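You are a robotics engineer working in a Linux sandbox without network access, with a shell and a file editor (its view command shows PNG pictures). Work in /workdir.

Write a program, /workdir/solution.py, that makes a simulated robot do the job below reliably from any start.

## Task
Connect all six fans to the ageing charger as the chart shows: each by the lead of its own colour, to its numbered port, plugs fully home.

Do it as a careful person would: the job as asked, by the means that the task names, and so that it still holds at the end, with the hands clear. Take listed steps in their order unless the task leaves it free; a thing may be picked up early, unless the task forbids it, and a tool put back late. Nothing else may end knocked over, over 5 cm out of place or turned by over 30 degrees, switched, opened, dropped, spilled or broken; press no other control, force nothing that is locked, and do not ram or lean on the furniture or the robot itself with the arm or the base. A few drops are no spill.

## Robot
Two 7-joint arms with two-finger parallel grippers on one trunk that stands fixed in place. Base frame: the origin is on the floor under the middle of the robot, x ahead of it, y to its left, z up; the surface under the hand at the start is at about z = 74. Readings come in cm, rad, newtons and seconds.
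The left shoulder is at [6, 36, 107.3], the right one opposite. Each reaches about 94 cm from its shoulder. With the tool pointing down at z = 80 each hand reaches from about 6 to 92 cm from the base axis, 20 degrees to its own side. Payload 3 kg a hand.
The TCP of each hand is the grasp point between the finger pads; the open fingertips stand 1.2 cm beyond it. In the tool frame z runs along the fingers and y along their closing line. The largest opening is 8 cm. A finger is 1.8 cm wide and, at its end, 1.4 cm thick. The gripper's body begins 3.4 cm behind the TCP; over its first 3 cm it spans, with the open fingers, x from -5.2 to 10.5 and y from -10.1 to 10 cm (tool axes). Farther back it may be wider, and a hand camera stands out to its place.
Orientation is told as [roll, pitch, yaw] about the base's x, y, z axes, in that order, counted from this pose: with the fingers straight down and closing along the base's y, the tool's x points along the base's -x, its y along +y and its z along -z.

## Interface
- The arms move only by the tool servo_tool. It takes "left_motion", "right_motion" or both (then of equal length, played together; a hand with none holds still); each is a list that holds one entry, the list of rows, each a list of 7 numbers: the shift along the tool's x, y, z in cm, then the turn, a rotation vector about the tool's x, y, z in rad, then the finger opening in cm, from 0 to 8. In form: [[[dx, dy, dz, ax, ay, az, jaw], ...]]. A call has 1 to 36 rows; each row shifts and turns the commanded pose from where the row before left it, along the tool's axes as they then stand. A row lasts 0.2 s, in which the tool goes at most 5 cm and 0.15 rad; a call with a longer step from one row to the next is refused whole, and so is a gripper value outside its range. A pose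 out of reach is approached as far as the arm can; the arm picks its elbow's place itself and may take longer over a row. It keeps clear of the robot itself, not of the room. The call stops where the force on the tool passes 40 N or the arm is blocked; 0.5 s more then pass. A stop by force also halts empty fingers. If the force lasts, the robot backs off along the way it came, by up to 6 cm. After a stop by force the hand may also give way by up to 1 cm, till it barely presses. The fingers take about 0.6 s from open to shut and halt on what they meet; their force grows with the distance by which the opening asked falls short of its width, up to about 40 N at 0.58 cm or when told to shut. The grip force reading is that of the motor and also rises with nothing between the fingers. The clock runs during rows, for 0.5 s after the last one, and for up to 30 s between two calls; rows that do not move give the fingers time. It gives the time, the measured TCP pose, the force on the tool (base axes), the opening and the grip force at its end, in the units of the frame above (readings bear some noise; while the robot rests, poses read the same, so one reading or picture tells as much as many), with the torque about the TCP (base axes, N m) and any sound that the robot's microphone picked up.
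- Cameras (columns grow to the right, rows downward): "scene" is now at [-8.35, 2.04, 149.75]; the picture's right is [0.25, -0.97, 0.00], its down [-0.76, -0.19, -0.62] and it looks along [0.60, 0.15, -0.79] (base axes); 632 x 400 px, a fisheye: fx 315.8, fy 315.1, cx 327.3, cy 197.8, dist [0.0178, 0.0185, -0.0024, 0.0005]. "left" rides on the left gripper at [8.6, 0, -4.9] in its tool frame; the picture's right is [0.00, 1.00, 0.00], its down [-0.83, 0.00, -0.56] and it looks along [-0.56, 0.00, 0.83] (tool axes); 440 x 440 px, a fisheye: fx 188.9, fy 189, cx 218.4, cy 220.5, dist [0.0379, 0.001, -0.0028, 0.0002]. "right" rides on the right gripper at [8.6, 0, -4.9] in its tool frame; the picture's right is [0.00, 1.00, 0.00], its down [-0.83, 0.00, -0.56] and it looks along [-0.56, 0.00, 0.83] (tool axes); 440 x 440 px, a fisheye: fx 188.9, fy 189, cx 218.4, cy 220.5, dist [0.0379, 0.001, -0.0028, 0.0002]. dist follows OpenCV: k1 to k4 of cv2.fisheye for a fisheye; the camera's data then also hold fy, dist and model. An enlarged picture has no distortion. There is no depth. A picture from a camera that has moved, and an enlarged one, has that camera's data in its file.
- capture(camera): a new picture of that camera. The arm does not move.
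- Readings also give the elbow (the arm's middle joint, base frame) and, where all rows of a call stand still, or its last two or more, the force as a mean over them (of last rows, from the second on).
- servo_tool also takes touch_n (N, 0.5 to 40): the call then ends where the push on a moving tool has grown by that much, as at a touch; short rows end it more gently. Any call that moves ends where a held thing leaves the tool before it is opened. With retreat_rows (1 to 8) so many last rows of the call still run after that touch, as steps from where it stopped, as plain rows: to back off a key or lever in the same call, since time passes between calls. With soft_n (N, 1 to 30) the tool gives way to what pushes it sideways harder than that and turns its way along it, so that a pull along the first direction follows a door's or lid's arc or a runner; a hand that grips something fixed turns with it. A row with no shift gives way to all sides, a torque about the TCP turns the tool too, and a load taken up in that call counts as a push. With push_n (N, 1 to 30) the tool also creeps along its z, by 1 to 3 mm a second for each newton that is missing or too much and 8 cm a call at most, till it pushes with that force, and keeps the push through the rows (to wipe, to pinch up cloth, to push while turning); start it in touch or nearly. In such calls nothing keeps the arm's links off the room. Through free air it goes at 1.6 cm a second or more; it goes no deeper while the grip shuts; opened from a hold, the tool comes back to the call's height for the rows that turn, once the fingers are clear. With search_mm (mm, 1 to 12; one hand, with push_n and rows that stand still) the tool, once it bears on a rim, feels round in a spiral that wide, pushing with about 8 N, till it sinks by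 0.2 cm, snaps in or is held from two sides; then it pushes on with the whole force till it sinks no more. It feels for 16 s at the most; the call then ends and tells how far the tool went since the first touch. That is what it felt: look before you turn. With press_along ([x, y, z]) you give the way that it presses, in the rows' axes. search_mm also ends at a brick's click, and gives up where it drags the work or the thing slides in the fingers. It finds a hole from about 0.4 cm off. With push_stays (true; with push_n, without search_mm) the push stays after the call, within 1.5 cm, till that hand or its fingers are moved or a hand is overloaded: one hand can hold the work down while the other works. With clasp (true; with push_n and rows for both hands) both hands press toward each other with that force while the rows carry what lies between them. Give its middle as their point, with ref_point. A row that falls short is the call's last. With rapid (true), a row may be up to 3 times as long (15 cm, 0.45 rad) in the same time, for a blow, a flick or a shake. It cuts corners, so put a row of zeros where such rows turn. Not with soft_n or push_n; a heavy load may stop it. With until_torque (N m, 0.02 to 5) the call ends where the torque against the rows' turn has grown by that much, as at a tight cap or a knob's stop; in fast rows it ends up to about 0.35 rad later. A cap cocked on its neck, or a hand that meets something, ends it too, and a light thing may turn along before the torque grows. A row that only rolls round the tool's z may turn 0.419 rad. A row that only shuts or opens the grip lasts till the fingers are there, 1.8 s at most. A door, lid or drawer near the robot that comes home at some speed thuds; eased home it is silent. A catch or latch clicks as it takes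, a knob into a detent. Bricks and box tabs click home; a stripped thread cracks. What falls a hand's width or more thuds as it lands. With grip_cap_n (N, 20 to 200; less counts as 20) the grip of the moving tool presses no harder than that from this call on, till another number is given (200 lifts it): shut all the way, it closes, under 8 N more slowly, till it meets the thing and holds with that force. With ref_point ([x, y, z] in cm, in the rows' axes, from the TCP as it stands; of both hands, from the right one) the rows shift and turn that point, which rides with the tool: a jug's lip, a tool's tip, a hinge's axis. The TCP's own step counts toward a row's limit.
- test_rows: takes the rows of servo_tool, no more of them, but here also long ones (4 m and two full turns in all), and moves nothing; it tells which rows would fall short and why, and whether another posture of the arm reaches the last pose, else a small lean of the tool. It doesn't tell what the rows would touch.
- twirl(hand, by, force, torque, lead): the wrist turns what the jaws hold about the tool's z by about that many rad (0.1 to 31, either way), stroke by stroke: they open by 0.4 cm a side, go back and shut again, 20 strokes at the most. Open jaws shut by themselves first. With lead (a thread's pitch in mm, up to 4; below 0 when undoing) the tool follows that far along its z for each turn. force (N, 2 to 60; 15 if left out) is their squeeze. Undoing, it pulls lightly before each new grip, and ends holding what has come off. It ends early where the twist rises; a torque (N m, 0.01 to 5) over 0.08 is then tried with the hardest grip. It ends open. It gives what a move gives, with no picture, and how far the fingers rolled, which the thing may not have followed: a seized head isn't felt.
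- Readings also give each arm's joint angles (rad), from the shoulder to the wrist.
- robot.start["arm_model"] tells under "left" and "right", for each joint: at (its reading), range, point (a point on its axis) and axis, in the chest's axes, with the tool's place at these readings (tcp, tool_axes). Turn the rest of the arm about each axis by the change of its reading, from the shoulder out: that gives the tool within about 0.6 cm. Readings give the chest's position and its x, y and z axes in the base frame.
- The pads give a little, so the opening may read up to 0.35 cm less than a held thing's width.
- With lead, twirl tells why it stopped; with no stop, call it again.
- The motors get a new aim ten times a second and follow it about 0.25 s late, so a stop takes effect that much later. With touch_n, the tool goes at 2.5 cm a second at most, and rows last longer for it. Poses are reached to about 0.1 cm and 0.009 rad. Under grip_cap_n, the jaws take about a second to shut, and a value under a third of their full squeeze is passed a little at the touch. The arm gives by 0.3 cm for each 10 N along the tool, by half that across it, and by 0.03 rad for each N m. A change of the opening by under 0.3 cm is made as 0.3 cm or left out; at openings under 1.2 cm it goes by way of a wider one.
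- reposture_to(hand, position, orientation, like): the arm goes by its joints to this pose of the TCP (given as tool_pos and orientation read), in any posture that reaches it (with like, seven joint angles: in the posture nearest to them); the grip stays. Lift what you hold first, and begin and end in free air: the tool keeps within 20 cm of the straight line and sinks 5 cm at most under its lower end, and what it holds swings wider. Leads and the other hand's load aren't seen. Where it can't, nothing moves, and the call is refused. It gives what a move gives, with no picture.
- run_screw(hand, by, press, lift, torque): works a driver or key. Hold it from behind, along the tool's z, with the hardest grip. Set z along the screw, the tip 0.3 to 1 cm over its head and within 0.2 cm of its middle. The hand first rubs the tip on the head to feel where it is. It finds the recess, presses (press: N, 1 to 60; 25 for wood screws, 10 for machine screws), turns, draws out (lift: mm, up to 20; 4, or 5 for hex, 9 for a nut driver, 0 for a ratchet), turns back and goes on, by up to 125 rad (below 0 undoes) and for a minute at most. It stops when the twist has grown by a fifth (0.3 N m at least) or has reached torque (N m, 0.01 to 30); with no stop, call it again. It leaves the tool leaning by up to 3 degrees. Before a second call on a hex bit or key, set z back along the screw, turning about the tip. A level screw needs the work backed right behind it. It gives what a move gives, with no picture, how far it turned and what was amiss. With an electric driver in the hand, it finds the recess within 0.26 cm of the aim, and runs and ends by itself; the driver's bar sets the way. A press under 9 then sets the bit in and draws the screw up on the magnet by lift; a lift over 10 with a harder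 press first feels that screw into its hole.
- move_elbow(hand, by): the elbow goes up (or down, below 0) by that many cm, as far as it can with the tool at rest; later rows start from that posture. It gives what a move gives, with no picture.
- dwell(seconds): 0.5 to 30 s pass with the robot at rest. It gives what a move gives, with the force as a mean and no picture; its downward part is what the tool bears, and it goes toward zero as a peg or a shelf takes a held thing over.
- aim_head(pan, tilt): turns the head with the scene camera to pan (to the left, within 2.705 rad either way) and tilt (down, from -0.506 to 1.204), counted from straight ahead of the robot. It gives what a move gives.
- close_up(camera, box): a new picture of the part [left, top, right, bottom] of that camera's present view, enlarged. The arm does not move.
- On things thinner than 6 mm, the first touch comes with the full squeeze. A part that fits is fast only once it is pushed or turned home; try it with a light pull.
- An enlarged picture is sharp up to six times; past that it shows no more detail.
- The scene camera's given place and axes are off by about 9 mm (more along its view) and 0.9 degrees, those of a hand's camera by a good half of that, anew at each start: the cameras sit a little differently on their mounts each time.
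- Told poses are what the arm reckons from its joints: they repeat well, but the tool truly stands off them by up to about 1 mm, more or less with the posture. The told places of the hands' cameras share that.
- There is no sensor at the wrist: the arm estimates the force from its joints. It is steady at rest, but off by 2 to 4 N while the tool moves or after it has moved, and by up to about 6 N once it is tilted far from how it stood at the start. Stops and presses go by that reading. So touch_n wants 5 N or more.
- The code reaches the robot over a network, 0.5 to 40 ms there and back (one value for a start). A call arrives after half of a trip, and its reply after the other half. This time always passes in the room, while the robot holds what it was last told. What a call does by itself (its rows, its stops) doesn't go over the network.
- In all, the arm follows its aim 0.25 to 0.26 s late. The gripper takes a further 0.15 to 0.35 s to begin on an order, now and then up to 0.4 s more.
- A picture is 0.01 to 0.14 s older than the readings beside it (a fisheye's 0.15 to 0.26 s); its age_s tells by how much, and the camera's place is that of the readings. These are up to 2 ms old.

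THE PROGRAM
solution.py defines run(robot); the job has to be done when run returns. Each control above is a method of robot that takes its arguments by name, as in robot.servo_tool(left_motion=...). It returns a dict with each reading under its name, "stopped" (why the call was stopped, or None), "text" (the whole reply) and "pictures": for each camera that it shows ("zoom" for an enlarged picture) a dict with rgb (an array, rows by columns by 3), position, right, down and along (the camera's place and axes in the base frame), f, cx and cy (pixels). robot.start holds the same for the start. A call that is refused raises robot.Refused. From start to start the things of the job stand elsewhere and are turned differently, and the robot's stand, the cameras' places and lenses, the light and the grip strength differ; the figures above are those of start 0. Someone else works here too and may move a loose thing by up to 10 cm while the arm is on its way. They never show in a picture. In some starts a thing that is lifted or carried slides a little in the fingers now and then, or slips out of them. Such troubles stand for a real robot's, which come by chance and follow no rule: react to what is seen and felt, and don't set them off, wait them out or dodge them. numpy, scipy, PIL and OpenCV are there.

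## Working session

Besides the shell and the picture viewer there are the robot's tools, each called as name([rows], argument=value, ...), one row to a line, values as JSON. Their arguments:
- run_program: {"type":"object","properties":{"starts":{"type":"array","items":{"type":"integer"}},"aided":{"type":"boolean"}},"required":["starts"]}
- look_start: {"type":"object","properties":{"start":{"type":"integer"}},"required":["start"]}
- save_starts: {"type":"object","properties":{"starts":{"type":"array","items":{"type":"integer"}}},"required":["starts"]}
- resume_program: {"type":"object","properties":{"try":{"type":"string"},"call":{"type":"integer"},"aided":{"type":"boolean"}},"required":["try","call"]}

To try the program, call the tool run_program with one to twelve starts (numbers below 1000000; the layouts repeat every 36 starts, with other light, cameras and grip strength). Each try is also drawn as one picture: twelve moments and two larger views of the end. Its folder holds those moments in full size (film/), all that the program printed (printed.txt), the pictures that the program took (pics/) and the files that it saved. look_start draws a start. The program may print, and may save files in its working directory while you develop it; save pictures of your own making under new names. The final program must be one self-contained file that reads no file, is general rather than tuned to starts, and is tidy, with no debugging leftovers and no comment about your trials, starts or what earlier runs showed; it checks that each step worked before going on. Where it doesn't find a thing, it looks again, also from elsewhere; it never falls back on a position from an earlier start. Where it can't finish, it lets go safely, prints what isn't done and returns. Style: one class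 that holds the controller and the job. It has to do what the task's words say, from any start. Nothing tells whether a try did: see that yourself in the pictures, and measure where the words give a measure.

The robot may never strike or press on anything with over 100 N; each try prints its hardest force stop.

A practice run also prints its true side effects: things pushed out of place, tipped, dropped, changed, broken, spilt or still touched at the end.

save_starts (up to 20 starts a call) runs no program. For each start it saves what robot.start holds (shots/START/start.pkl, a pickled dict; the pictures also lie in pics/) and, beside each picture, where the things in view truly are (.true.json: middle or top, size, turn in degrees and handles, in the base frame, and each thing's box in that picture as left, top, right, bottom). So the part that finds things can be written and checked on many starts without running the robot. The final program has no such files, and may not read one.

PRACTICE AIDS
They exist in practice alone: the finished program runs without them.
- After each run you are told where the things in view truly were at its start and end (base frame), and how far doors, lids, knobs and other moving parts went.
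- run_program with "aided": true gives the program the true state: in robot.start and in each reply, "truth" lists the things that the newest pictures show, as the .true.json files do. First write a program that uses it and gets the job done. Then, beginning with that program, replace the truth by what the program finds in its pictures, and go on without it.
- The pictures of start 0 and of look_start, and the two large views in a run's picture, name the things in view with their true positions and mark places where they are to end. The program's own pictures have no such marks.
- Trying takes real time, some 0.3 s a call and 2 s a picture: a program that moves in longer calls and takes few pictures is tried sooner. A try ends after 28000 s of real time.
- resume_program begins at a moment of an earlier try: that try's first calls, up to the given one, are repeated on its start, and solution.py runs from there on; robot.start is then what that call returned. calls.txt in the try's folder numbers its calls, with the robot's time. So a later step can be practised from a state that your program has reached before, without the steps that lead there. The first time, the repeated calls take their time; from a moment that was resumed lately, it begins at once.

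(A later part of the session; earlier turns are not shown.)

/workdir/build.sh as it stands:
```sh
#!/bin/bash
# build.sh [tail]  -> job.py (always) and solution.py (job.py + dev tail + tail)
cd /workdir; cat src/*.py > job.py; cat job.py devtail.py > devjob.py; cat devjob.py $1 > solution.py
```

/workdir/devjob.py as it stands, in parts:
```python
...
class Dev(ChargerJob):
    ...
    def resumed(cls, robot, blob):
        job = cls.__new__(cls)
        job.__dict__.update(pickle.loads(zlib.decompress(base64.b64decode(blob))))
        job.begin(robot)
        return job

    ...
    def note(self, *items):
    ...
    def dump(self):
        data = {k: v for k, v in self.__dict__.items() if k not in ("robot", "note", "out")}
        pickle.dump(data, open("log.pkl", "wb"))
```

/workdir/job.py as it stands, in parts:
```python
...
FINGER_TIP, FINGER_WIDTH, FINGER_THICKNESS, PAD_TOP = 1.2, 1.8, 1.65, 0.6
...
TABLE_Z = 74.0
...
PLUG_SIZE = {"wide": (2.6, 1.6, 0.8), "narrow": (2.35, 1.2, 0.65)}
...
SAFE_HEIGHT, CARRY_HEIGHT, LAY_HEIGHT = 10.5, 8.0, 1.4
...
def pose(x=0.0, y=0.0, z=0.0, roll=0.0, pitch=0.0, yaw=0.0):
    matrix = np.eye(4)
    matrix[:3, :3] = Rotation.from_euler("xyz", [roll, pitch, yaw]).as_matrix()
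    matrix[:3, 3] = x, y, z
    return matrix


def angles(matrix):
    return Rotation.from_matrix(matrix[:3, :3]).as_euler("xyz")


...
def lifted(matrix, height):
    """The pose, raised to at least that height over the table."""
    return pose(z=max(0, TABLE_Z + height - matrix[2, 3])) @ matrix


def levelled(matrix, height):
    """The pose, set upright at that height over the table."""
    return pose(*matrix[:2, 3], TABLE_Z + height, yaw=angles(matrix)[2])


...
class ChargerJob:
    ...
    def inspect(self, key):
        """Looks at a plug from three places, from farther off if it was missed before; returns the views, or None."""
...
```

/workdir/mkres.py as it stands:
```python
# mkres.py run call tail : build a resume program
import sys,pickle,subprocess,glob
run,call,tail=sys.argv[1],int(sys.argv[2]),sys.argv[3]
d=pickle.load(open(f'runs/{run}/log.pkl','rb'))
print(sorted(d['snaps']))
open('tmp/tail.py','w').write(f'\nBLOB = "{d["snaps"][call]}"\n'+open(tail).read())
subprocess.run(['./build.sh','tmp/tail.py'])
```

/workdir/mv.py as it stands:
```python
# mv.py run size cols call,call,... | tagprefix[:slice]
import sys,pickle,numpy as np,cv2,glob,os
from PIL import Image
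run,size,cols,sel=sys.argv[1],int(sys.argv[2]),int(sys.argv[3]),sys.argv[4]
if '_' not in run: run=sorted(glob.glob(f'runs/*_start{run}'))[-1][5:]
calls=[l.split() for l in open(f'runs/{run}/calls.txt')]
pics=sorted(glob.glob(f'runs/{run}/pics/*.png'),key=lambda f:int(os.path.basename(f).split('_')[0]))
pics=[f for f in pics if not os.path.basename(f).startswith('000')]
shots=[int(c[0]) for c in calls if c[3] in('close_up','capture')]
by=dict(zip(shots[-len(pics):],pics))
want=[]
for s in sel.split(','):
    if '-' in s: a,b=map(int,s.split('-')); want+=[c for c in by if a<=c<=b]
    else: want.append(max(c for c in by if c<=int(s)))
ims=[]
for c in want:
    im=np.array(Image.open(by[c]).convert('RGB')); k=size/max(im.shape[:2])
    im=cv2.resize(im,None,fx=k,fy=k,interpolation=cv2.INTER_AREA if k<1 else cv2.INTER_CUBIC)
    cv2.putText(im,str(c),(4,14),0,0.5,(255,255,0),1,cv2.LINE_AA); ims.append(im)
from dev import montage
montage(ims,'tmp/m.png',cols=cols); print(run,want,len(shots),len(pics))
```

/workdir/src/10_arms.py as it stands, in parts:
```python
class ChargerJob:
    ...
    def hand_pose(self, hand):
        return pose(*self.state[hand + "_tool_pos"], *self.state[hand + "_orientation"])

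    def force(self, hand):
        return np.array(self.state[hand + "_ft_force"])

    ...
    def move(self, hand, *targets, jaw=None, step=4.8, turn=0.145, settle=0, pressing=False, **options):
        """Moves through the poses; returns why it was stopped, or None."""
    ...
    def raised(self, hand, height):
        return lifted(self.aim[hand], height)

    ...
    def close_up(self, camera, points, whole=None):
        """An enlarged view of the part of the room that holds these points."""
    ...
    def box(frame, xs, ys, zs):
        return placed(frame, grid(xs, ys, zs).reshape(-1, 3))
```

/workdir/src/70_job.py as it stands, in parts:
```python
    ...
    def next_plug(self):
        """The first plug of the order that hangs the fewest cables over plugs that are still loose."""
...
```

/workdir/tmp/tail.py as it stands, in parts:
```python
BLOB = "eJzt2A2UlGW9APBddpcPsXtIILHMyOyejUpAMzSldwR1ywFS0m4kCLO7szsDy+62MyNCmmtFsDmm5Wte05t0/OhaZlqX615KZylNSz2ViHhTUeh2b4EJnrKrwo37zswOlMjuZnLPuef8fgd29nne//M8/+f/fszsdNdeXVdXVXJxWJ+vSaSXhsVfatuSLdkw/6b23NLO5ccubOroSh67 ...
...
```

View /workdir/tmp/m1.png

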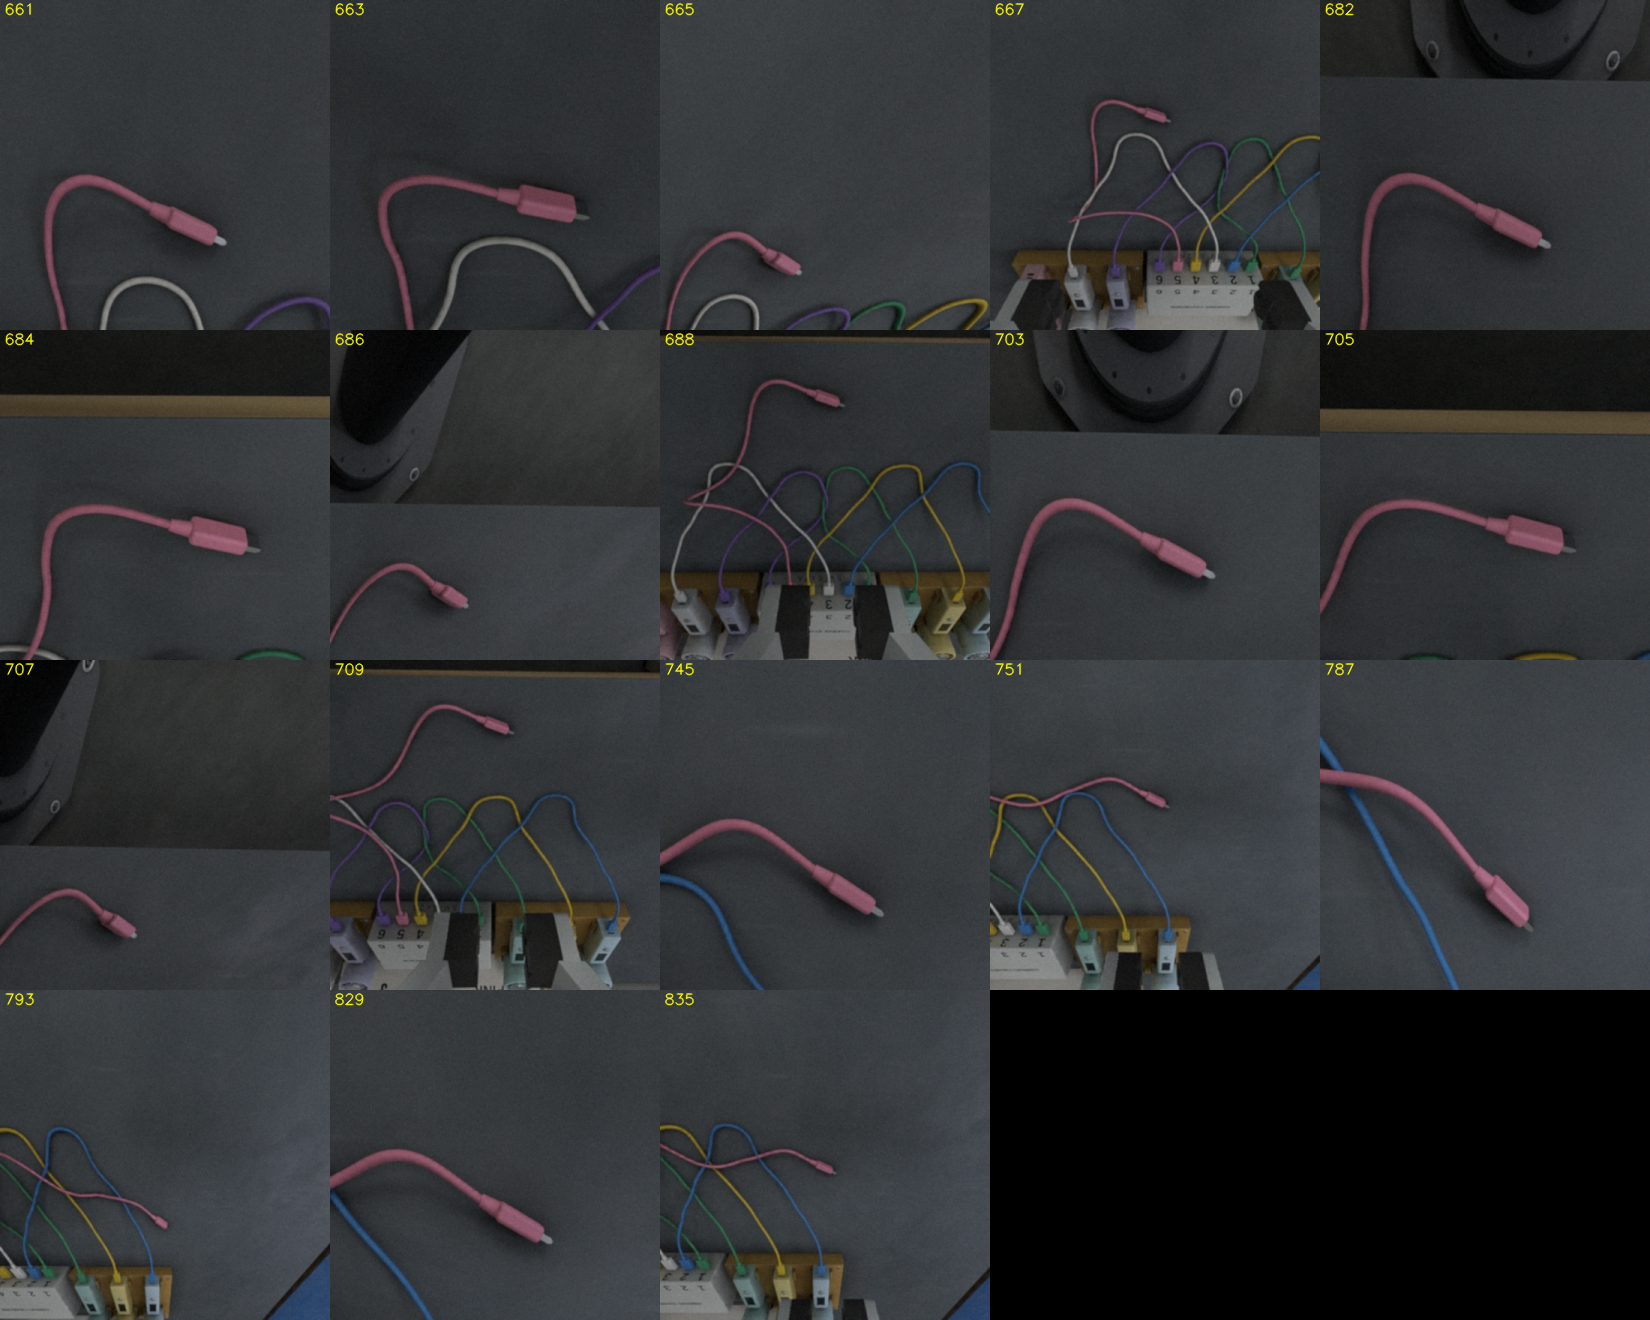

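View /workdir/tmp/m.png

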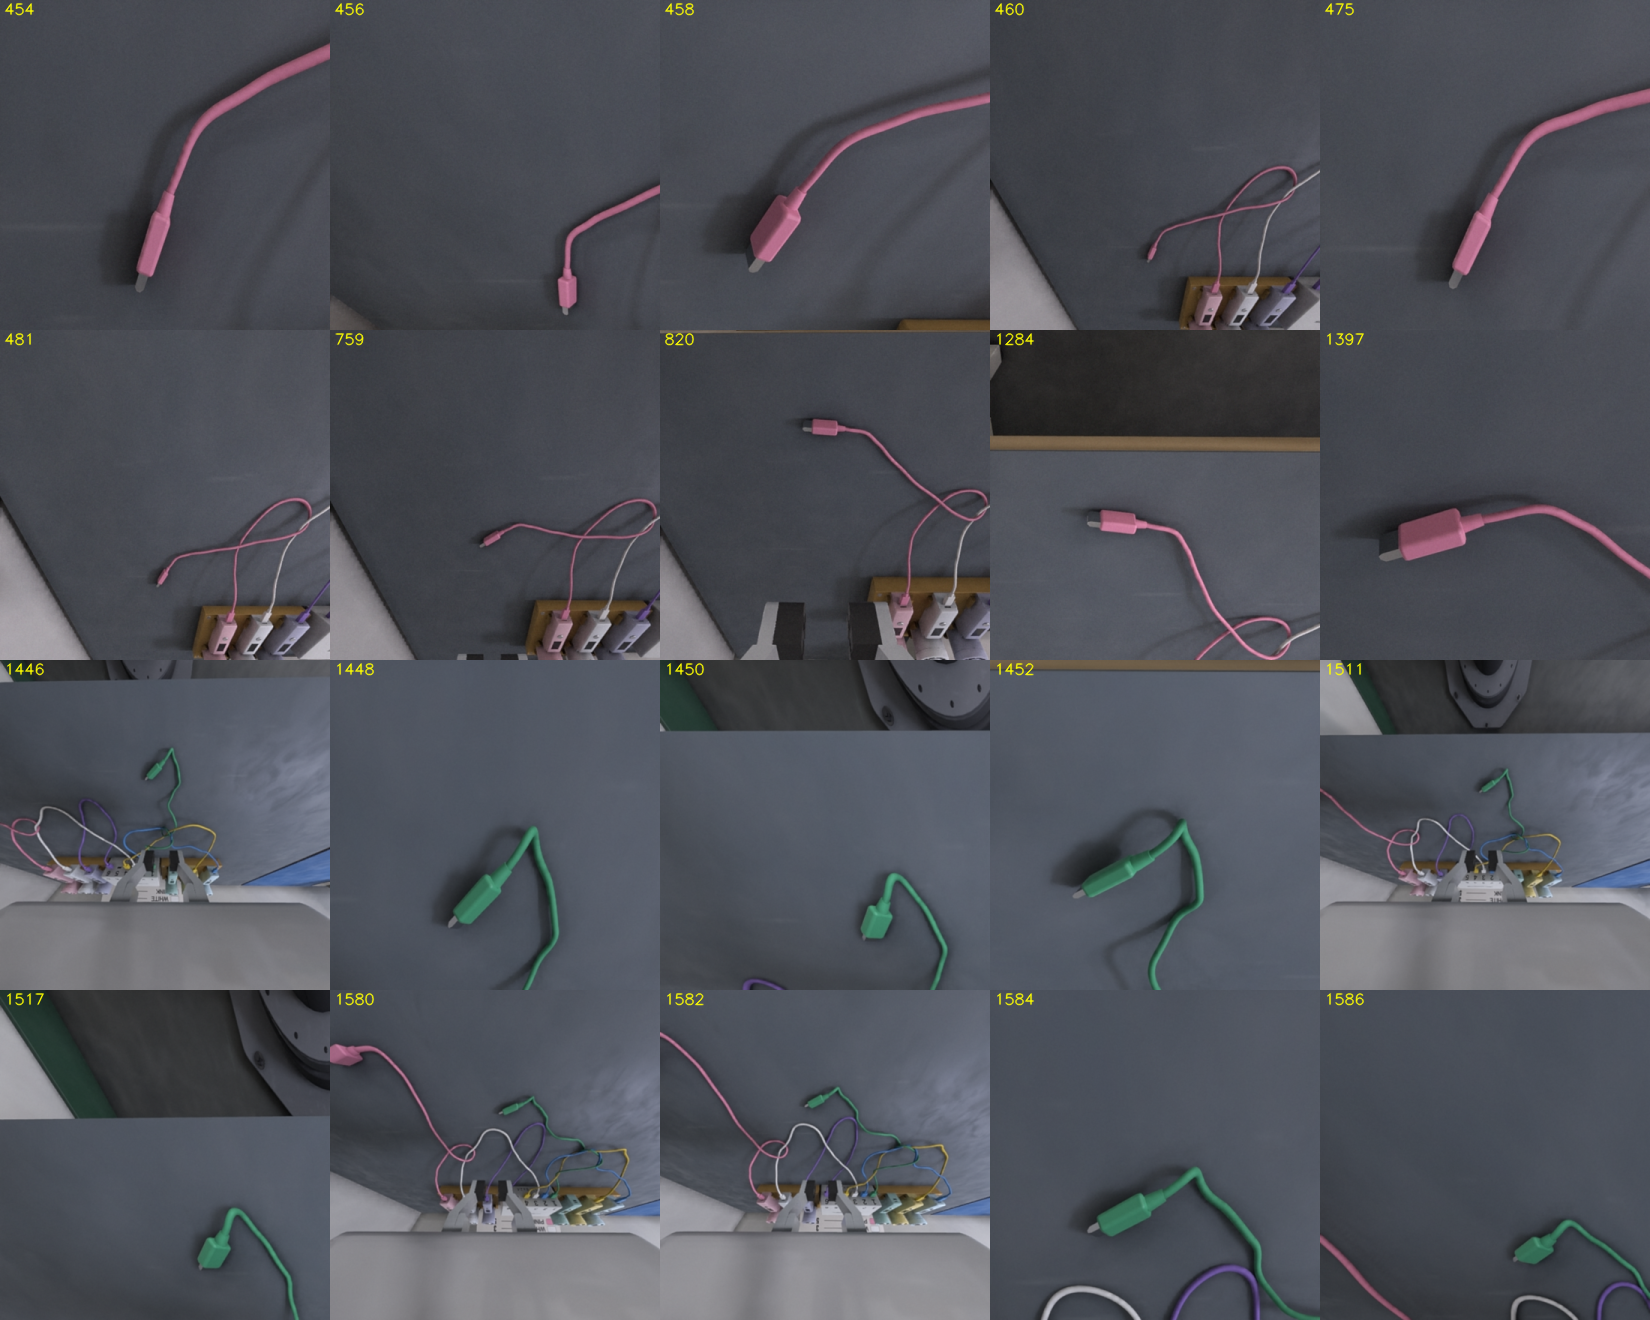

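```bash
cd /workdir && cp tmp/src_v9/50_grasp.py src/50_grasp.py && cp tmp/src_v9/70_job.py src/70_job.py && cat > t10.py <<'E'


def roll_flat(self, hand, key, side, hold=0):
    plug, (_, width, height) = self.plugs[key], PLUG_SIZE[key[1]]
    top = plug[2, 3] - TABLE_Z + np.abs(plug[2, 1:3]) @ [width, height] / 2
    over = levelled(plug, top + FINGER_TIP + 0.4) @ pose(y=-0.5 * side)
    self.move(hand, lifted(over, SAFE_HEIGHT), over @ pose(z=3), over @ pose(z=1), over, jaw=0, settle=2)
    self.move(hand, levelled(over, FINGER_TIP + height - 0.2), step=0.2, touch_n=6, settle=1, pressing=True)
    self.note("touch", self.hand_pose(hand)[2, 3] - TABLE_Z - FINGER_TIP, self.force(hand))
    self.aim[hand] = self.hand_pose(hand)
    self.move(hand, self.aim[hand] @ pose(y=1.6 * side * width), step=0.15, push_n=7, settle=3, pressing=True)
    self.note("rolled", self.hand_pose(hand)[2, 3] - TABLE_Z - FINGER_TIP, self.force(hand), self.state["text"][:300])
    self.close_up(hand, self.box(plug, [-5, 4], [-4, 4], [0]))
    if hold:
        self.call("dwell", seconds=hold)
    self.aim[hand] = self.hand_pose(hand)
    self.move(hand, pose(z=1.5) @ self.aim[hand], self.raised(hand, SAFE_HEIGHT), step=2.5)


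def run(robot):
    job = Dev.resumed(robot, BLOB)
    job.posture = {"left": [0.269, -0.077, 0.087, 2.147, 0.007, 1.07, 0.353], "right": [0.045, -0.096, 0.054, 2.204, 0.005, 1.035, 0.098]}
    key = job.next_plug()
    try:
        for side, hold in ((1, 0), (-1, 0), (1, 25), (-1, 25), (0, 0)):
            job.note("=====", key)
            job.inspect(key)
            if side == 0 or abs(angles(job.plugs[key])[0]) < 0.3:
                break
            roll_flat(job, job.active, key, side, hold)
    finally:
        job.dump()
E
python3 mkres.py 045_start379 450 t10.py
```

```text
[33, 58, 79, 111, 138, 166, 203, 233, 266, 294, 323, 355, 372, 419, 450, 471, 492, 538, 566, 615, 646, 675, 729, 749, 777, 810, 838, 887, 922, 950, 1010, 1032, 1082, 1127, 1149, 1190, 1232, 1254, 1275, 1297, 1318, 1340, 1363, 1388, 1410, 1442, 1465, 1487, 1508, 1532, 1555, 1577, 1601, 1623, 1647]
```

resume_program(try="runs/045_start379", call=450)

```text
start 379: the program ran to its end; ended at 621 s after 21 calls; force stops 0; side effects: none; picture: runs/047_start379/film.png
truly, at the start (base frame, cm): blue charge lead middle [45.2, 13.5, 74.2]; blue wide plug middle [58.3, 8.8, 74.4], turned -101.0 degrees; blue narrow plug middle [59.1, 12.8, 74.4], turned -101.0 degrees; yellow charge lead middle [53.4, 13.4, 74.3]; yellow wide plug middle [67.0, 14.2, 74.4], turned -79.0 degrees; yellow narrow plug middle [66.2, 18.2, 74.4], turned -79.0 degrees; green charge lead middle [57.5, -0.3, 74.3]; green wide plug middle [69.7, 6.3, 74.4], turned -54.0 degrees; green narrow plug middle [67.3, 9.5, 74.4], turned -54.0 degrees; purple charge lead middle [52.4, -3.1, 74.3]; purple wide plug middle [66.2, -5.0, 74.4], turned -106.0 degrees; purple narrow plug middle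 [65.1, -9.0, 74.4], turned -105.0 degrees; white charge lead middle [48.2, -15.9, 74.3]; white wide plug middle [62.1, -13.0, 74.4], turned -88.0 degrees; white narrow plug middle [61.8, -16.9, 74.4], turned -90.0 degrees; pink charge lead middle [47.8, -19.5, 74.3]
truly, at the end (base frame, cm): blue charge lead middle [59.5, 12.9, 76.1]; blue wide plug middle [71.7, 1.6, 77.9], turned -94.0 degrees; blue narrow plug middle [71.9, 25.4, 79.0], turned -90.0 degrees; yellow charge lead middle [59.1, 13.9, 74.9]; yellow wide plug middle [68.9, 14.0, 74.4], turned -42.0 degrees; yellow narrow plug middle [71.9, 18.5, 79.0], turned -90.0 degrees; green charge lead middle [54.5, 10.3, 75.1]; green wide plug middle [63.6, 21.9, 74.8], turned -40.0 degrees; green narrow plug middle [63.7, 13.6, 74.9], turned -32.0 degrees; purple charge lead middle [59.6, -9.9, 75.7]; purple wide plug middle [71.7, -10.5, 78.0], turned -90.0 degrees; purple narrow plug middle [71.9, -17.5, 79.0], turned -90.0 degrees; white charge lead middle [59.8, -15.2, 76.0]; white wide plug middle [71.8, -1.5, 78.0], turned -90.0 degrees; white narrow plug middle [71.9, -24.6, 79.0], turned -89.0 degrees; pink charge lead middle [60.0, -30.6, 75.5]
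```

```bash
cd /workdir && cut -c1-200 runs/047_start379/notes.txt | grep -E "inspect|touch|rolled|stop"; python3 mv.py 047_start379 330 5 451-560
```

```text
602 #458 inspect ('pink', 'wide') right 0.996 [ -6.461 -40.924   0.822] [ 1.535  0.003 -0.384]
607 #460 stopped stopped in row 5 ( touch 6
607 #460 touch 1.63 [ 0.1 -0.7  1. ]
612 #461 rolled 0.86 [-3.3 -5.3  6.4] t: 611.7
621 #471 inspect ('pink', 'wide') right 1.0 [ -5.677 -39.834   0.93 ] [ 0.158  0.318 -0.709]
047_start379 [452, 454, 456, 458, 462, 465, 467, 469, 471] 130 10
```

View /workdir/tmp/m.png

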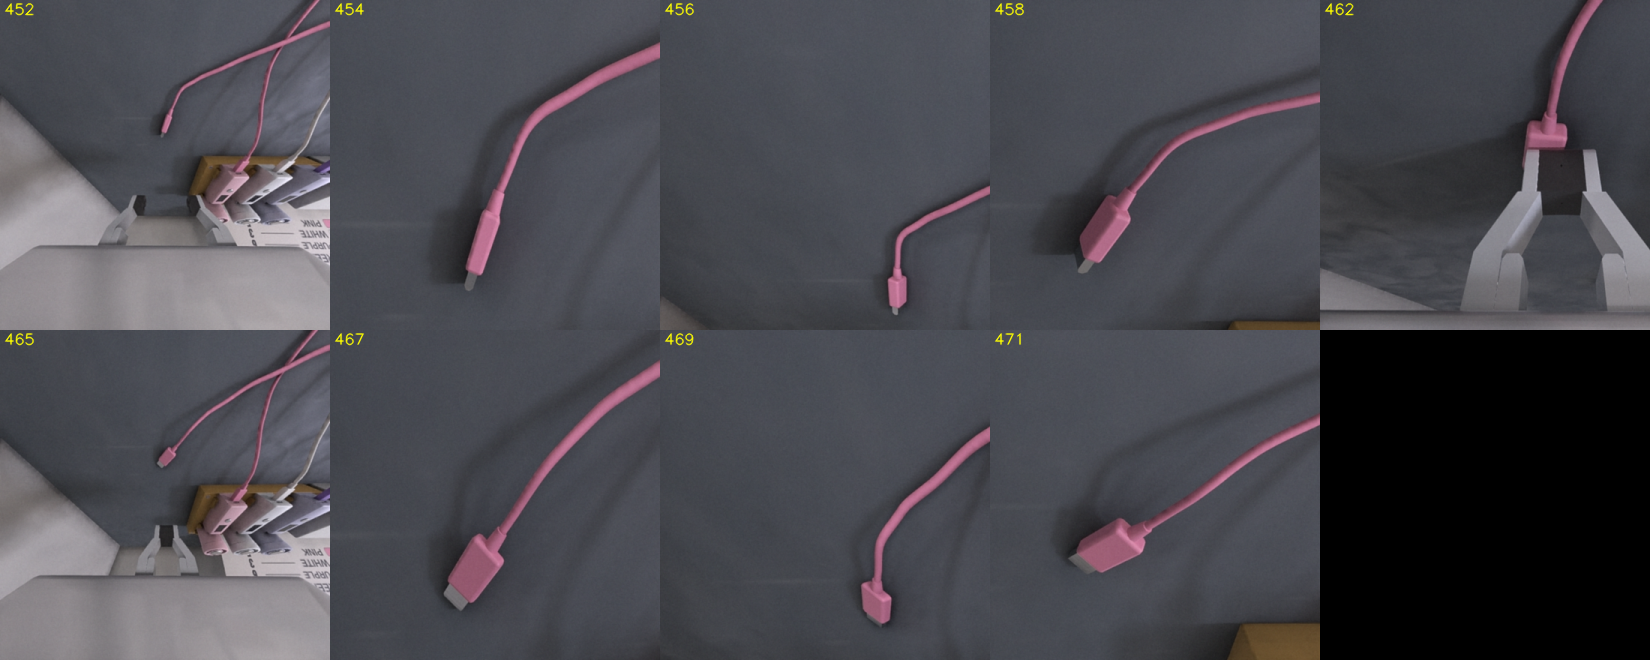

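```bash
cd /workdir && python3 mkres.py 045_start370 657 t10.py >/dev/null
```

```text
(no output)
```

resume_program(try="runs/045_start370", call=657)

```text
start 370: the program ran to its end; ended at 1021 s after 62 calls; force stops 0; side effects: none; picture: runs/048_start370/film.png
truly, at the start (base frame, cm): blue charge lead middle [45.5, 21.7, 74.2]; blue wide plug middle [57.1, 13.9, 74.4], turned -116.0 degrees; blue narrow plug middle [58.8, 17.5, 74.4], turned -116.0 degrees; yellow charge lead middle [43.0, 8.3, 74.2]; yellow wide plug middle [56.7, 5.8, 74.4], turned -92.0 degrees; yellow narrow plug middle [56.8, 9.7, 74.4], turned -92.0 degrees; green charge lead middle [44.1, -1.9, 74.3]; green wide plug middle [58.2, -2.3, 74.4], turned -86.0 degrees; green narrow plug middle [57.3, 1.4, 74.4], turned -74.0 degrees; purple charge lead middle [45.0, -8.0, 74.2]; purple wide plug middle [58.2, -9.9, 74.4], turned -93.0 degrees; purple narrow plug middle [57.9, -13.7, 74.4], turned -101.0 degrees; white charge lead middle [44.2, -27.0, 74.2]; white wide plug middle [55.1, -18.4, 74.4], turned -60.0 degrees; white narrow plug middle [57.1, -21.8, 74.4], turned -60.0 degrees; pink charge lead middle [45.5, -41.6, 74.2]
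truly, at the end (base frame, cm): blue charge lead middle [49.5, 8.8, 76.1]; blue wide plug middle [61.7, -3.4, 78.0], turned -94.0 degrees; blue narrow plug middle [61.9, 20.5, 79.0], turned -90.0 degrees; yellow charge lead middle [49.6, 1.8, 75.8]; yellow wide plug middle [61.7, -9.6, 77.9], turned -87.0 degrees; yellow narrow plug middle [61.9, 13.5, 79.0], turned -90.0 degrees; green charge lead middle [50.1, -1.5, 75.7]; green wide plug middle [61.7, -0.5, 78.0], turned -90.0 degrees; green narrow plug middle [61.9, 6.5, 79.0], turned -90.0 degrees; purple charge lead middle [50.1, -14.0, 75.9]; purple wide plug middle [61.8, -15.5, 78.0], turned -90.0 degrees; purple narrow plug middle [61.7, -22.6, 79.0], turned -90.0 degrees; white charge lead middle [49.6, -18.3, 75.9]; white wide plug middle [61.8, -6.5, 78.0], turned -90.0 degrees; pink charge lead middle [48.4, -21.4, 76.0]; pink wide plug middle [61.7, -12.5, 78.0], turned -90.0 degrees
```

```bash
cd /workdir && cut -c1-200 runs/048_start370/notes.txt | grep -E "inspect|touch|rolled|stop"; python3 mv.py 048_start370 330 5 658-760; python3 mkres.py 045_start379 1442 t10.py >/dev/null
```

```text
889 #665 inspect ('pink', 'narrow') right 0.919 [-25.111  -8.66    0.769] [-1.474  0.142  1.199]
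894 #667 stopped stopped in row 5 ( touch 6
894 #667 touch 1.22 [ 0.  -0.8  2.7]
898 #668 rolled 0.74 [ 0.2 -2.3  6.9] t: 898.2
909 #678 inspect ('pink', 'narrow') right 1.0 [-25.385  -8.388   0.77 ] [1.345 0.095 1.232]
915 #680 stopped stopped in row 6 ( touch 6
915 #680 touch 1.26 [2.3 0.  2. ]
919 #681 rolled 0.73 [ 0.8 -0.9  3.8] t: 919.1
930 #691 inspect ('pink', 'narrow') right 1.0 [-25.131  -7.957   0.683] [-1.321  0.045  1.251]
935 #693 stopped stopped in row 5 ( touch 6
935 #693 touch 1.3 [1.  0.3 0.9]
939 #694 rolled 0.74 [-0.1  0.3  7.7] t: 938.7
975 #705 inspect ('pink', 'narrow') right 0.986 [-25.304  -7.75    0.727] [-1.455  0.082  1.299]
980 #707 stopped stopped in row 5 ( touch 6
980 #707 touch 1.21 [ 1.6 -0.1  2.4]
984 #708 rolled 0.74 [-1.9 -1.3  9. ] t: 984.2
1021 #719 inspect ('pink', 'narrow') right 1.0 [-25.077  -7.401   0.749] [-1.292  0.053  1.281]
048_start370 [659, 661, 663, 665, 669, 672, 674, 676, 678, 682, 685, 687, 689, 691, 695, 699, 701, 703, 705, 709, 713, 715, 717, 719] 200 25
```

View /workdir/tmp/m.png

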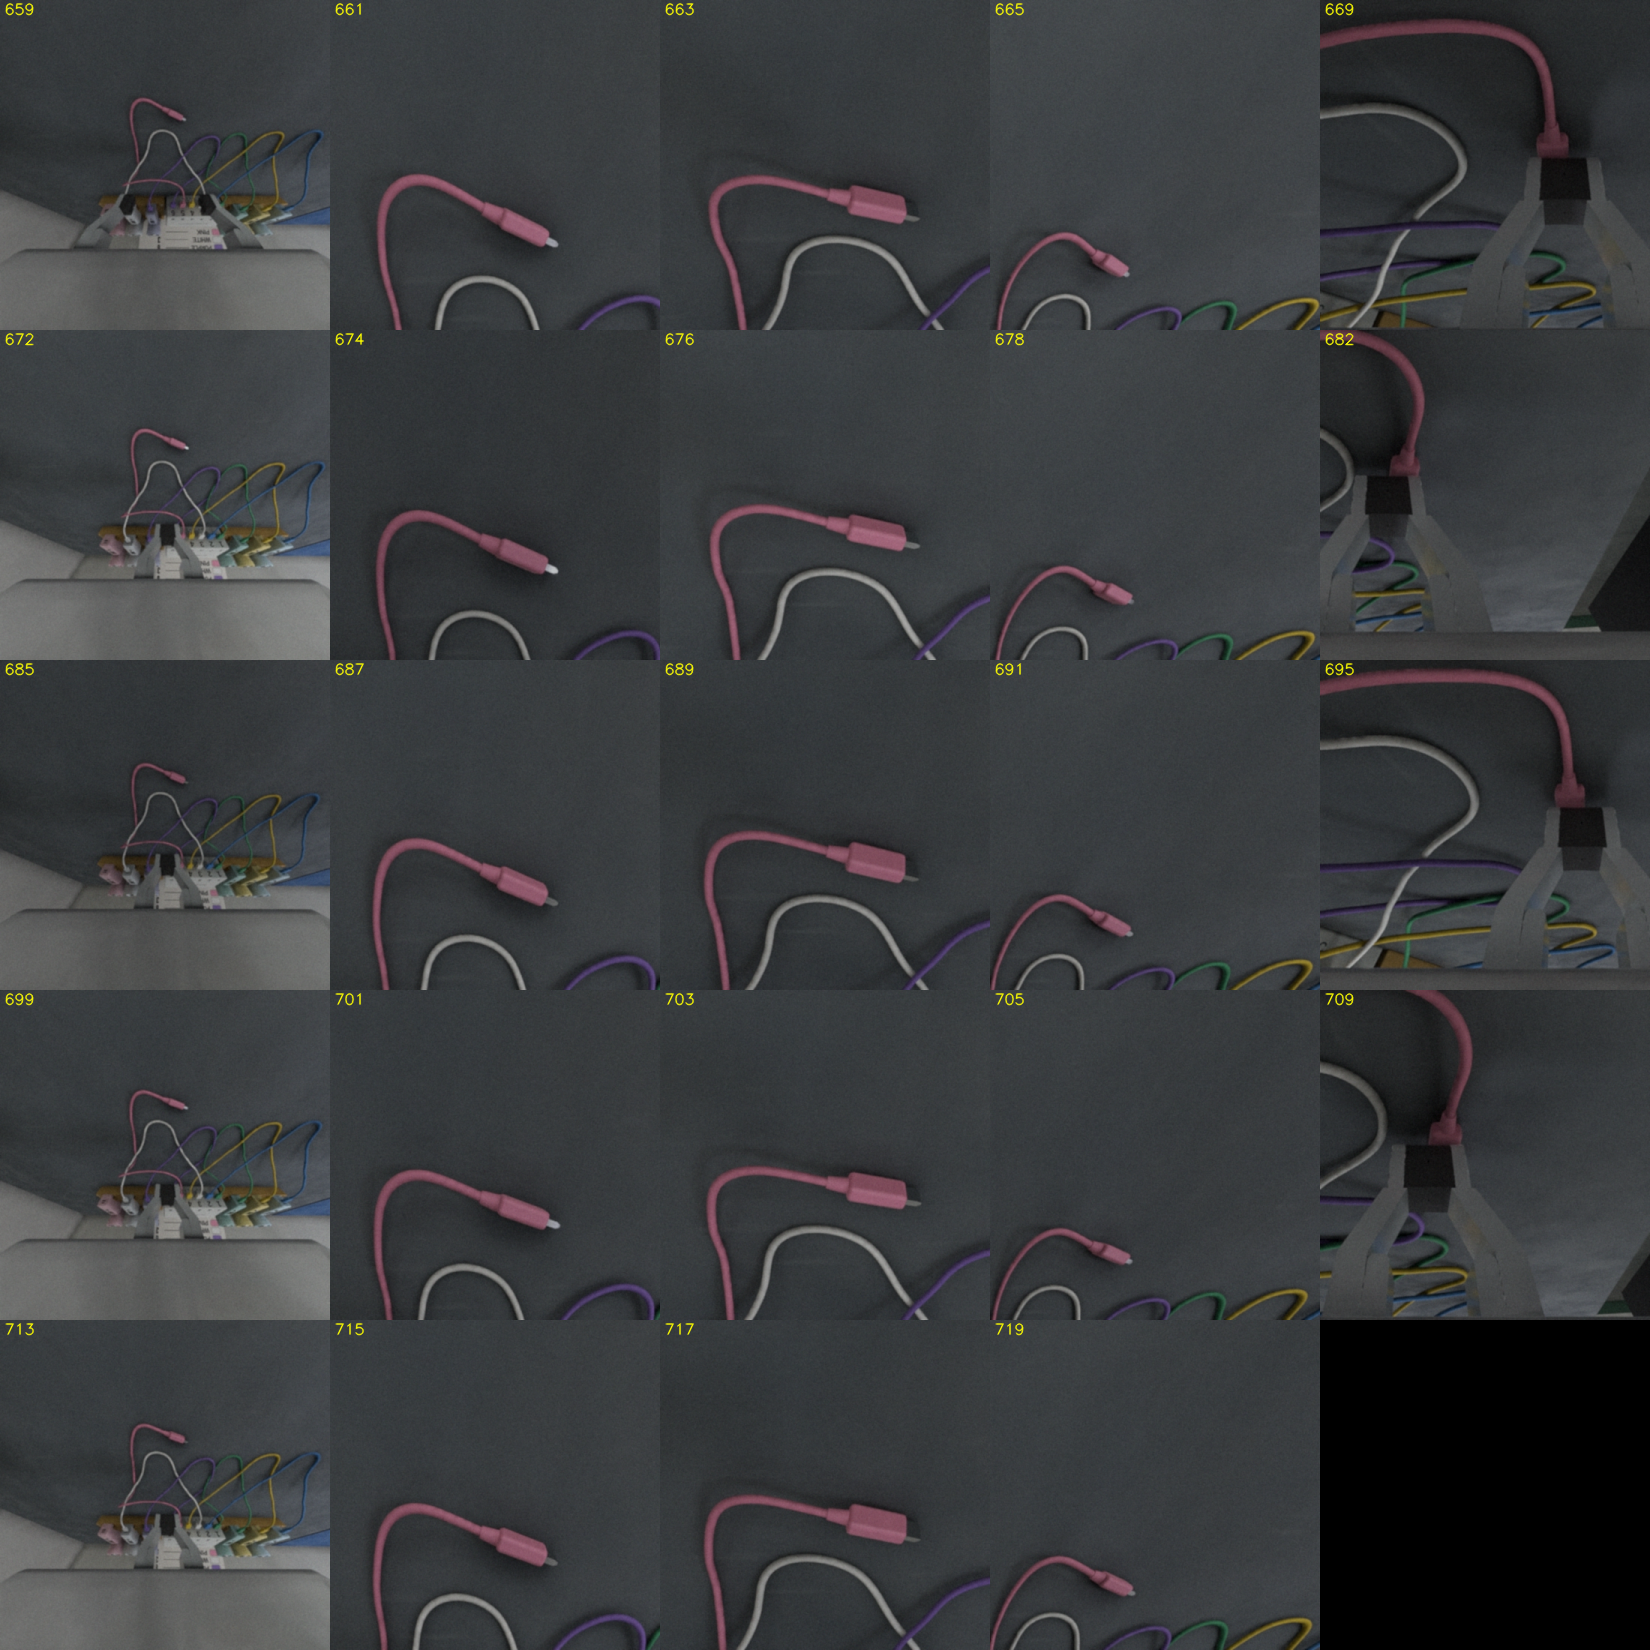

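resume_program(try="runs/045_start379", call=1442)

```text
start 379: the program crashed; ended at 2034 s after 4 calls; force stops 1, the hardest at 40 N; side effects: none; picture: runs/049_start379/film.png
truly, at the start (base frame, cm): blue charge lead middle [45.2, 13.5, 74.2]; blue wide plug middle [58.3, 8.8, 74.4], turned -101.0 degrees; blue narrow plug middle [59.1, 12.8, 74.4], turned -101.0 degrees; yellow charge lead middle [53.4, 13.4, 74.3]; yellow wide plug middle [67.0, 14.2, 74.4], turned -79.0 degrees; yellow narrow plug middle [66.2, 18.2, 74.4], turned -79.0 degrees; green charge lead middle [57.5, -0.3, 74.3]; green wide plug middle [69.7, 6.3, 74.4], turned -54.0 degrees; green narrow plug middle [67.3, 9.5, 74.4], turned -54.0 degrees; purple charge lead middle [52.4, -3.1, 74.3]; purple wide plug middle [66.2, -5.0, 74.4], turned -106.0 degrees; purple narrow plug middle [65.1, -9.0, 74.4], turned -105.0 degrees; white charge lead middle [48.2, -15.9, 74.3]; white wide plug middle [62.1, -13.0, 74.4], turned -88.0 degrees; white narrow plug middle [61.8, -16.9, 74.4], turned -90.0 degrees; pink charge lead middle [47.8, -19.5, 74.3]
truly, at the end (base frame, cm): blue charge lead middle [60.8, 10.8, 75.6]; blue wide plug middle [71.6, 1.4, 78.1], turned -85.0 degrees; blue narrow plug middle [69.7, 23.2, 74.4], turned -132.0 degrees; yellow charge lead middle [50.2, -33.8, 75.2]; yellow wide plug middle [53.3, -50.9, 74.9], turned 64.0 degrees; yellow narrow plug middle [57.5, -15.0, 74.4], turned -36.0 degrees; green charge lead middle [61.8, 5.3, 76.2]; green wide plug middle [71.5, 4.6, 78.0], turned -95.0 degrees; green narrow plug middle [71.9, 11.5, 78.9], turned -90.0 degrees; purple charge lead middle [59.5, -10.0, 75.7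]; purple wide plug middle [71.7, -10.5, 78.0], turned -90.0 degrees; purple narrow plug middle [71.9, -17.5, 79.0], turned -90.0 degrees; white charge lead middle [60.5, -16.5, 76.3]; white wide plug middle [71.7, -1.4, 78.0], turned -94.0 degrees; white narrow plug middle [71.9, -24.6, 79.0], turned -89.0 degrees; pink charge lead middle [55.1, -33.1, 75.9]
Traceback (most recent call last):
  File "solution.py", line 1530, in run
    if side == 0 or abs(angles(job.plugs[key])[0]) < 0.3:
                               ~~~~~~~~~^^^^^
KeyError: ('green', 'narrow')
```

```bash
cd /workdir && cut -c1-200 runs/049_start379/notes.txt | grep -E "inspect|touch|rolled|stop"; python3 mv.py 049_start379 330 5 1443-1560
```

```text
049_start379 [1444, 1446] 443 3
```

View /workdir/tmp/m.png

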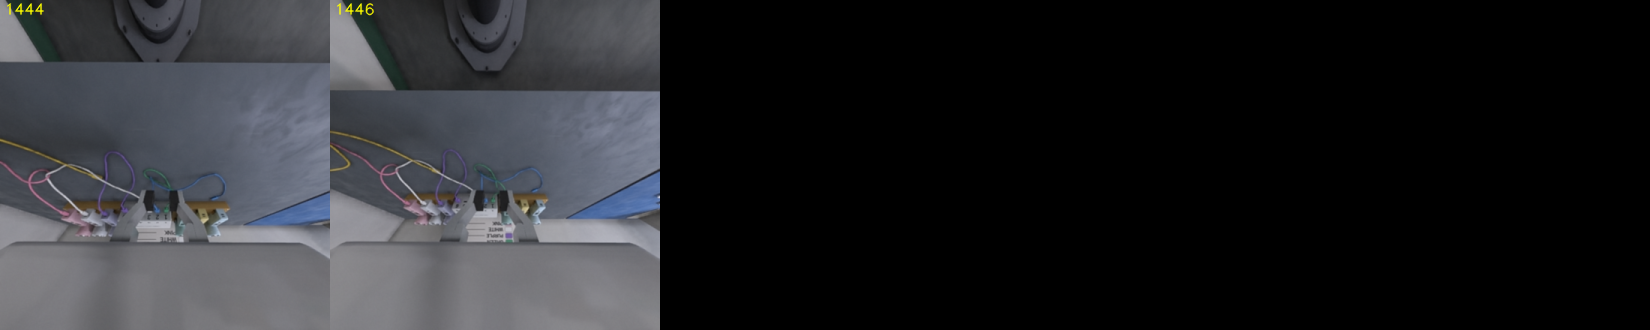

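```bash
cd /workdir && cat > t10.py <<'E'


def roll_flat(self, hand, key, side, swing=0):
    plug, (length, width, height) = self.plugs[key], PLUG_SIZE[key[1]]
    top = plug[2, 3] - TABLE_Z + np.abs(plug[2, 1:3]) @ [width, height] / 2
    over = levelled(plug, top + FINGER_TIP + 0.4) @ pose(y=-0.5 * side)
    self.move(hand, lifted(over, SAFE_HEIGHT), over @ pose(z=3), over @ pose(z=1), over, jaw=0, settle=2)
    self.move(hand, levelled(over, FINGER_TIP + height - 0.2), step=0.2, touch_n=6, settle=1, pressing=True)
    self.note("touch", self.hand_pose(hand)[2, 3] - TABLE_Z - FINGER_TIP, self.force(hand))
    self.aim[hand] = self.hand_pose(hand)
    self.move(hand, self.aim[hand] @ pose(y=1.6 * side * width), step=0.15, push_n=7, settle=3, pressing=True)
    self.note("rolled", self.hand_pose(hand)[2, 3] - TABLE_Z - FINGER_TIP, self.force(hand))
    self.aim[hand] = self.hand_pose(hand)
    self.close_up(hand, self.box(plug, [-7, 4], [-6, 6], [0]))
    if swing:
        self.move(hand, self.aim[hand] @ pose(yaw=swing), step=0.3, turn=0.07, push_n=6, settle=2, pressing=True)
        self.note("swung", self.hand_pose(hand)[2, 3] - TABLE_Z - FINGER_TIP, self.force(hand))
        self.close_up(hand, self.box(plug, [-7, 4], [-6, 6], [0]))
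    self.aim[hand] = self.hand_pose(hand)
    self.move(hand, pose(z=1.5) @ self.aim[hand], self.raised(hand, SAFE_HEIGHT), step=2.5)


def run(robot):
    job = Dev.resumed(robot, BLOB)
    job.posture = {"left": [0.269, -0.077, 0.087, 2.147, 0.007, 1.07, 0.353], "right": [0.045, -0.096, 0.054, 2.204, 0.005, 1.035, 0.098]}
    key = job.next_plug()
    try:
        for side, swing in ((1, -1.2), (-1, 1.2), (1, 1.0), (-1, -1.0), (0, 0)):
            job.note("=====", key)
            if job.inspect(key) is None or side == 0 or abs(angles(job.plugs[key])[0]) < 0.3:
                break
            roll_flat(job, job.active, key, side, swing)
    finally:
        job.dump()
E
python3 mkres.py 045_start370 657 t10.py >/dev/null
```

```text
(no output)
```

resume_program(try="runs/045_start370", call=657)

```text
start 370: the program ran to its end; ended at 984 s after 68 calls; force stops 0; side effects: none; picture: runs/050_start370/film.png
truly, at the start (base frame, cm): blue charge lead middle [45.5, 21.7, 74.2]; blue wide plug middle [57.1, 13.9, 74.4], turned -116.0 degrees; blue narrow plug middle [58.8, 17.5, 74.4], turned -116.0 degrees; yellow charge lead middle [43.0, 8.3, 74.2]; yellow wide plug middle [56.7, 5.8, 74.4], turned -92.0 degrees; yellow narrow plug middle [56.8, 9.7, 74.4], turned -92.0 degrees; green charge lead middle [44.1, -1.9, 74.3]; green wide plug middle [58.2, -2.3, 74.4], turned -86.0 degrees; green narrow plug middle [57.3, 1.4, 74.4], turned -74.0 degrees; purple charge lead middle [45.0, -8.0, 74.2]; purple wide plug middle [58.2, -9.9, 74.4], turned -93.0 degrees; purple narrow plug middle [57.9, -13.7, 74.4], turned -101.0 degrees; white charge lead middle [44.2, -27.0, 74.2]; white wide plug middle [55.1, -18.4, 74.4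], turned -60.0 degrees; white narrow plug middle [57.1, -21.8, 74.4], turned -60.0 degrees; pink charge lead middle [45.5, -41.6, 74.2]
truly, at the end (base frame, cm): blue charge lead middle [49.5, 8.8, 76.1]; blue wide plug middle [61.7, -3.4, 78.0], turned -94.0 degrees; blue narrow plug middle [61.9, 20.5, 79.0], turned -90.0 degrees; yellow charge lead middle [49.6, 1.8, 75.8]; yellow wide plug middle [61.7, -9.6, 77.9], turned -87.0 degrees; yellow narrow plug middle [61.9, 13.5, 79.0], turned -90.0 degrees; green charge lead middle [50.1, -1.5, 75.7]; green wide plug middle [61.7, -0.5, 78.0], turned -90.0 degrees; green narrow plug middle [61.9, 6.5, 79.0], turned -90.0 degrees; purple charge lead middle [50.1, -14.0, 75.9]; purple wide plug middle [61.8, -15.5, 78.0], turned -90.0 degrees; purple narrow plug middle [61.7, -22.6, 79.0], turned -90.0 degrees; white charge lead middle [49.6, -18.3, 75.9]; white wide plug middle [61.8, -6.5, 78.0], turned -90.0 degrees; pink charge lead middle [49.1, -21.6, 76.0]; pink wide plug middle [61.7, -12.5, 78.0], turned -90.0 degrees
```

```bash
cd /workdir && cut -c1-200 runs/050_start370/notes.txt | grep -E "inspect|touch |rolled|swung"; python3 mv.py 050_start370 300 6 658-760
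```

```text
889 #665 inspect ('pink', 'narrow') right 0.948 [-25.12   -8.685   0.8  ] [-1.476  0.153  1.195]
894 #667 stopped stopped in row 5 ( touch 6
894 #667 touch 1.22 [0.3 0.2 1.6]
898 #668 rolled 0.72 [ 0.1 -1.8  7. ]
902 #670 swung 0.73 [ 3.9 -1.1  3.3]
912 #680 inspect ('pink', 'narrow') right 0.991 [-25.923  -8.611   0.787] [1.321 0.115 0.884]
917 #682 stopped stopped in row 6 ( touch 6
917 #682 touch 1.27 [ 1.2 -0.6  3.7]
921 #683 rolled 0.76 [ 1.1 -0.2  4.6]
925 #685 swung 0.76 [0.5 0.8 4.5]
938 #695 inspect ('pink', 'narrow') right 1.0 [-25.929  -8.515   0.825] [-0.825  0.109  0.987]
942 #697 stopped stopped in row 5 ( touch 6
942 #697 touch 1.39 [ 0.4 -0.7  2.6]
946 #698 rolled 1.36 [ 0.9 -0.8  5.7]
950 #700 swung 0.89 [-0.2 -0.3  0.3]
962 #710 inspect ('pink', 'narrow') right 0.995 [-25.111  -7.899   0.634] [-1.466 -0.008  1.419]
967 #712 stopped stopped in row 5 ( touch 6
967 #712 touch 1.22 [-0.6 -1.3  1.7]
970 #713 rolled 0.74 [-4.1 -1.6  7.2]
974 #715 swung 0.74 [-0.4 -1.2  6.7]
984 #725 inspect ('pink', 'narrow') right 1.0 [-24.286  -7.386   0.767] [-1.057  0.021  1.326]
050_start370 [659, 661, 663, 665, 669, 671, 674, 676, 678, 680, 684, 686, 689, 691, 693, 695, 699, 701, 704, 706, 708, 710, 714, 716, 719, 721, 723, 725] 204 29
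```

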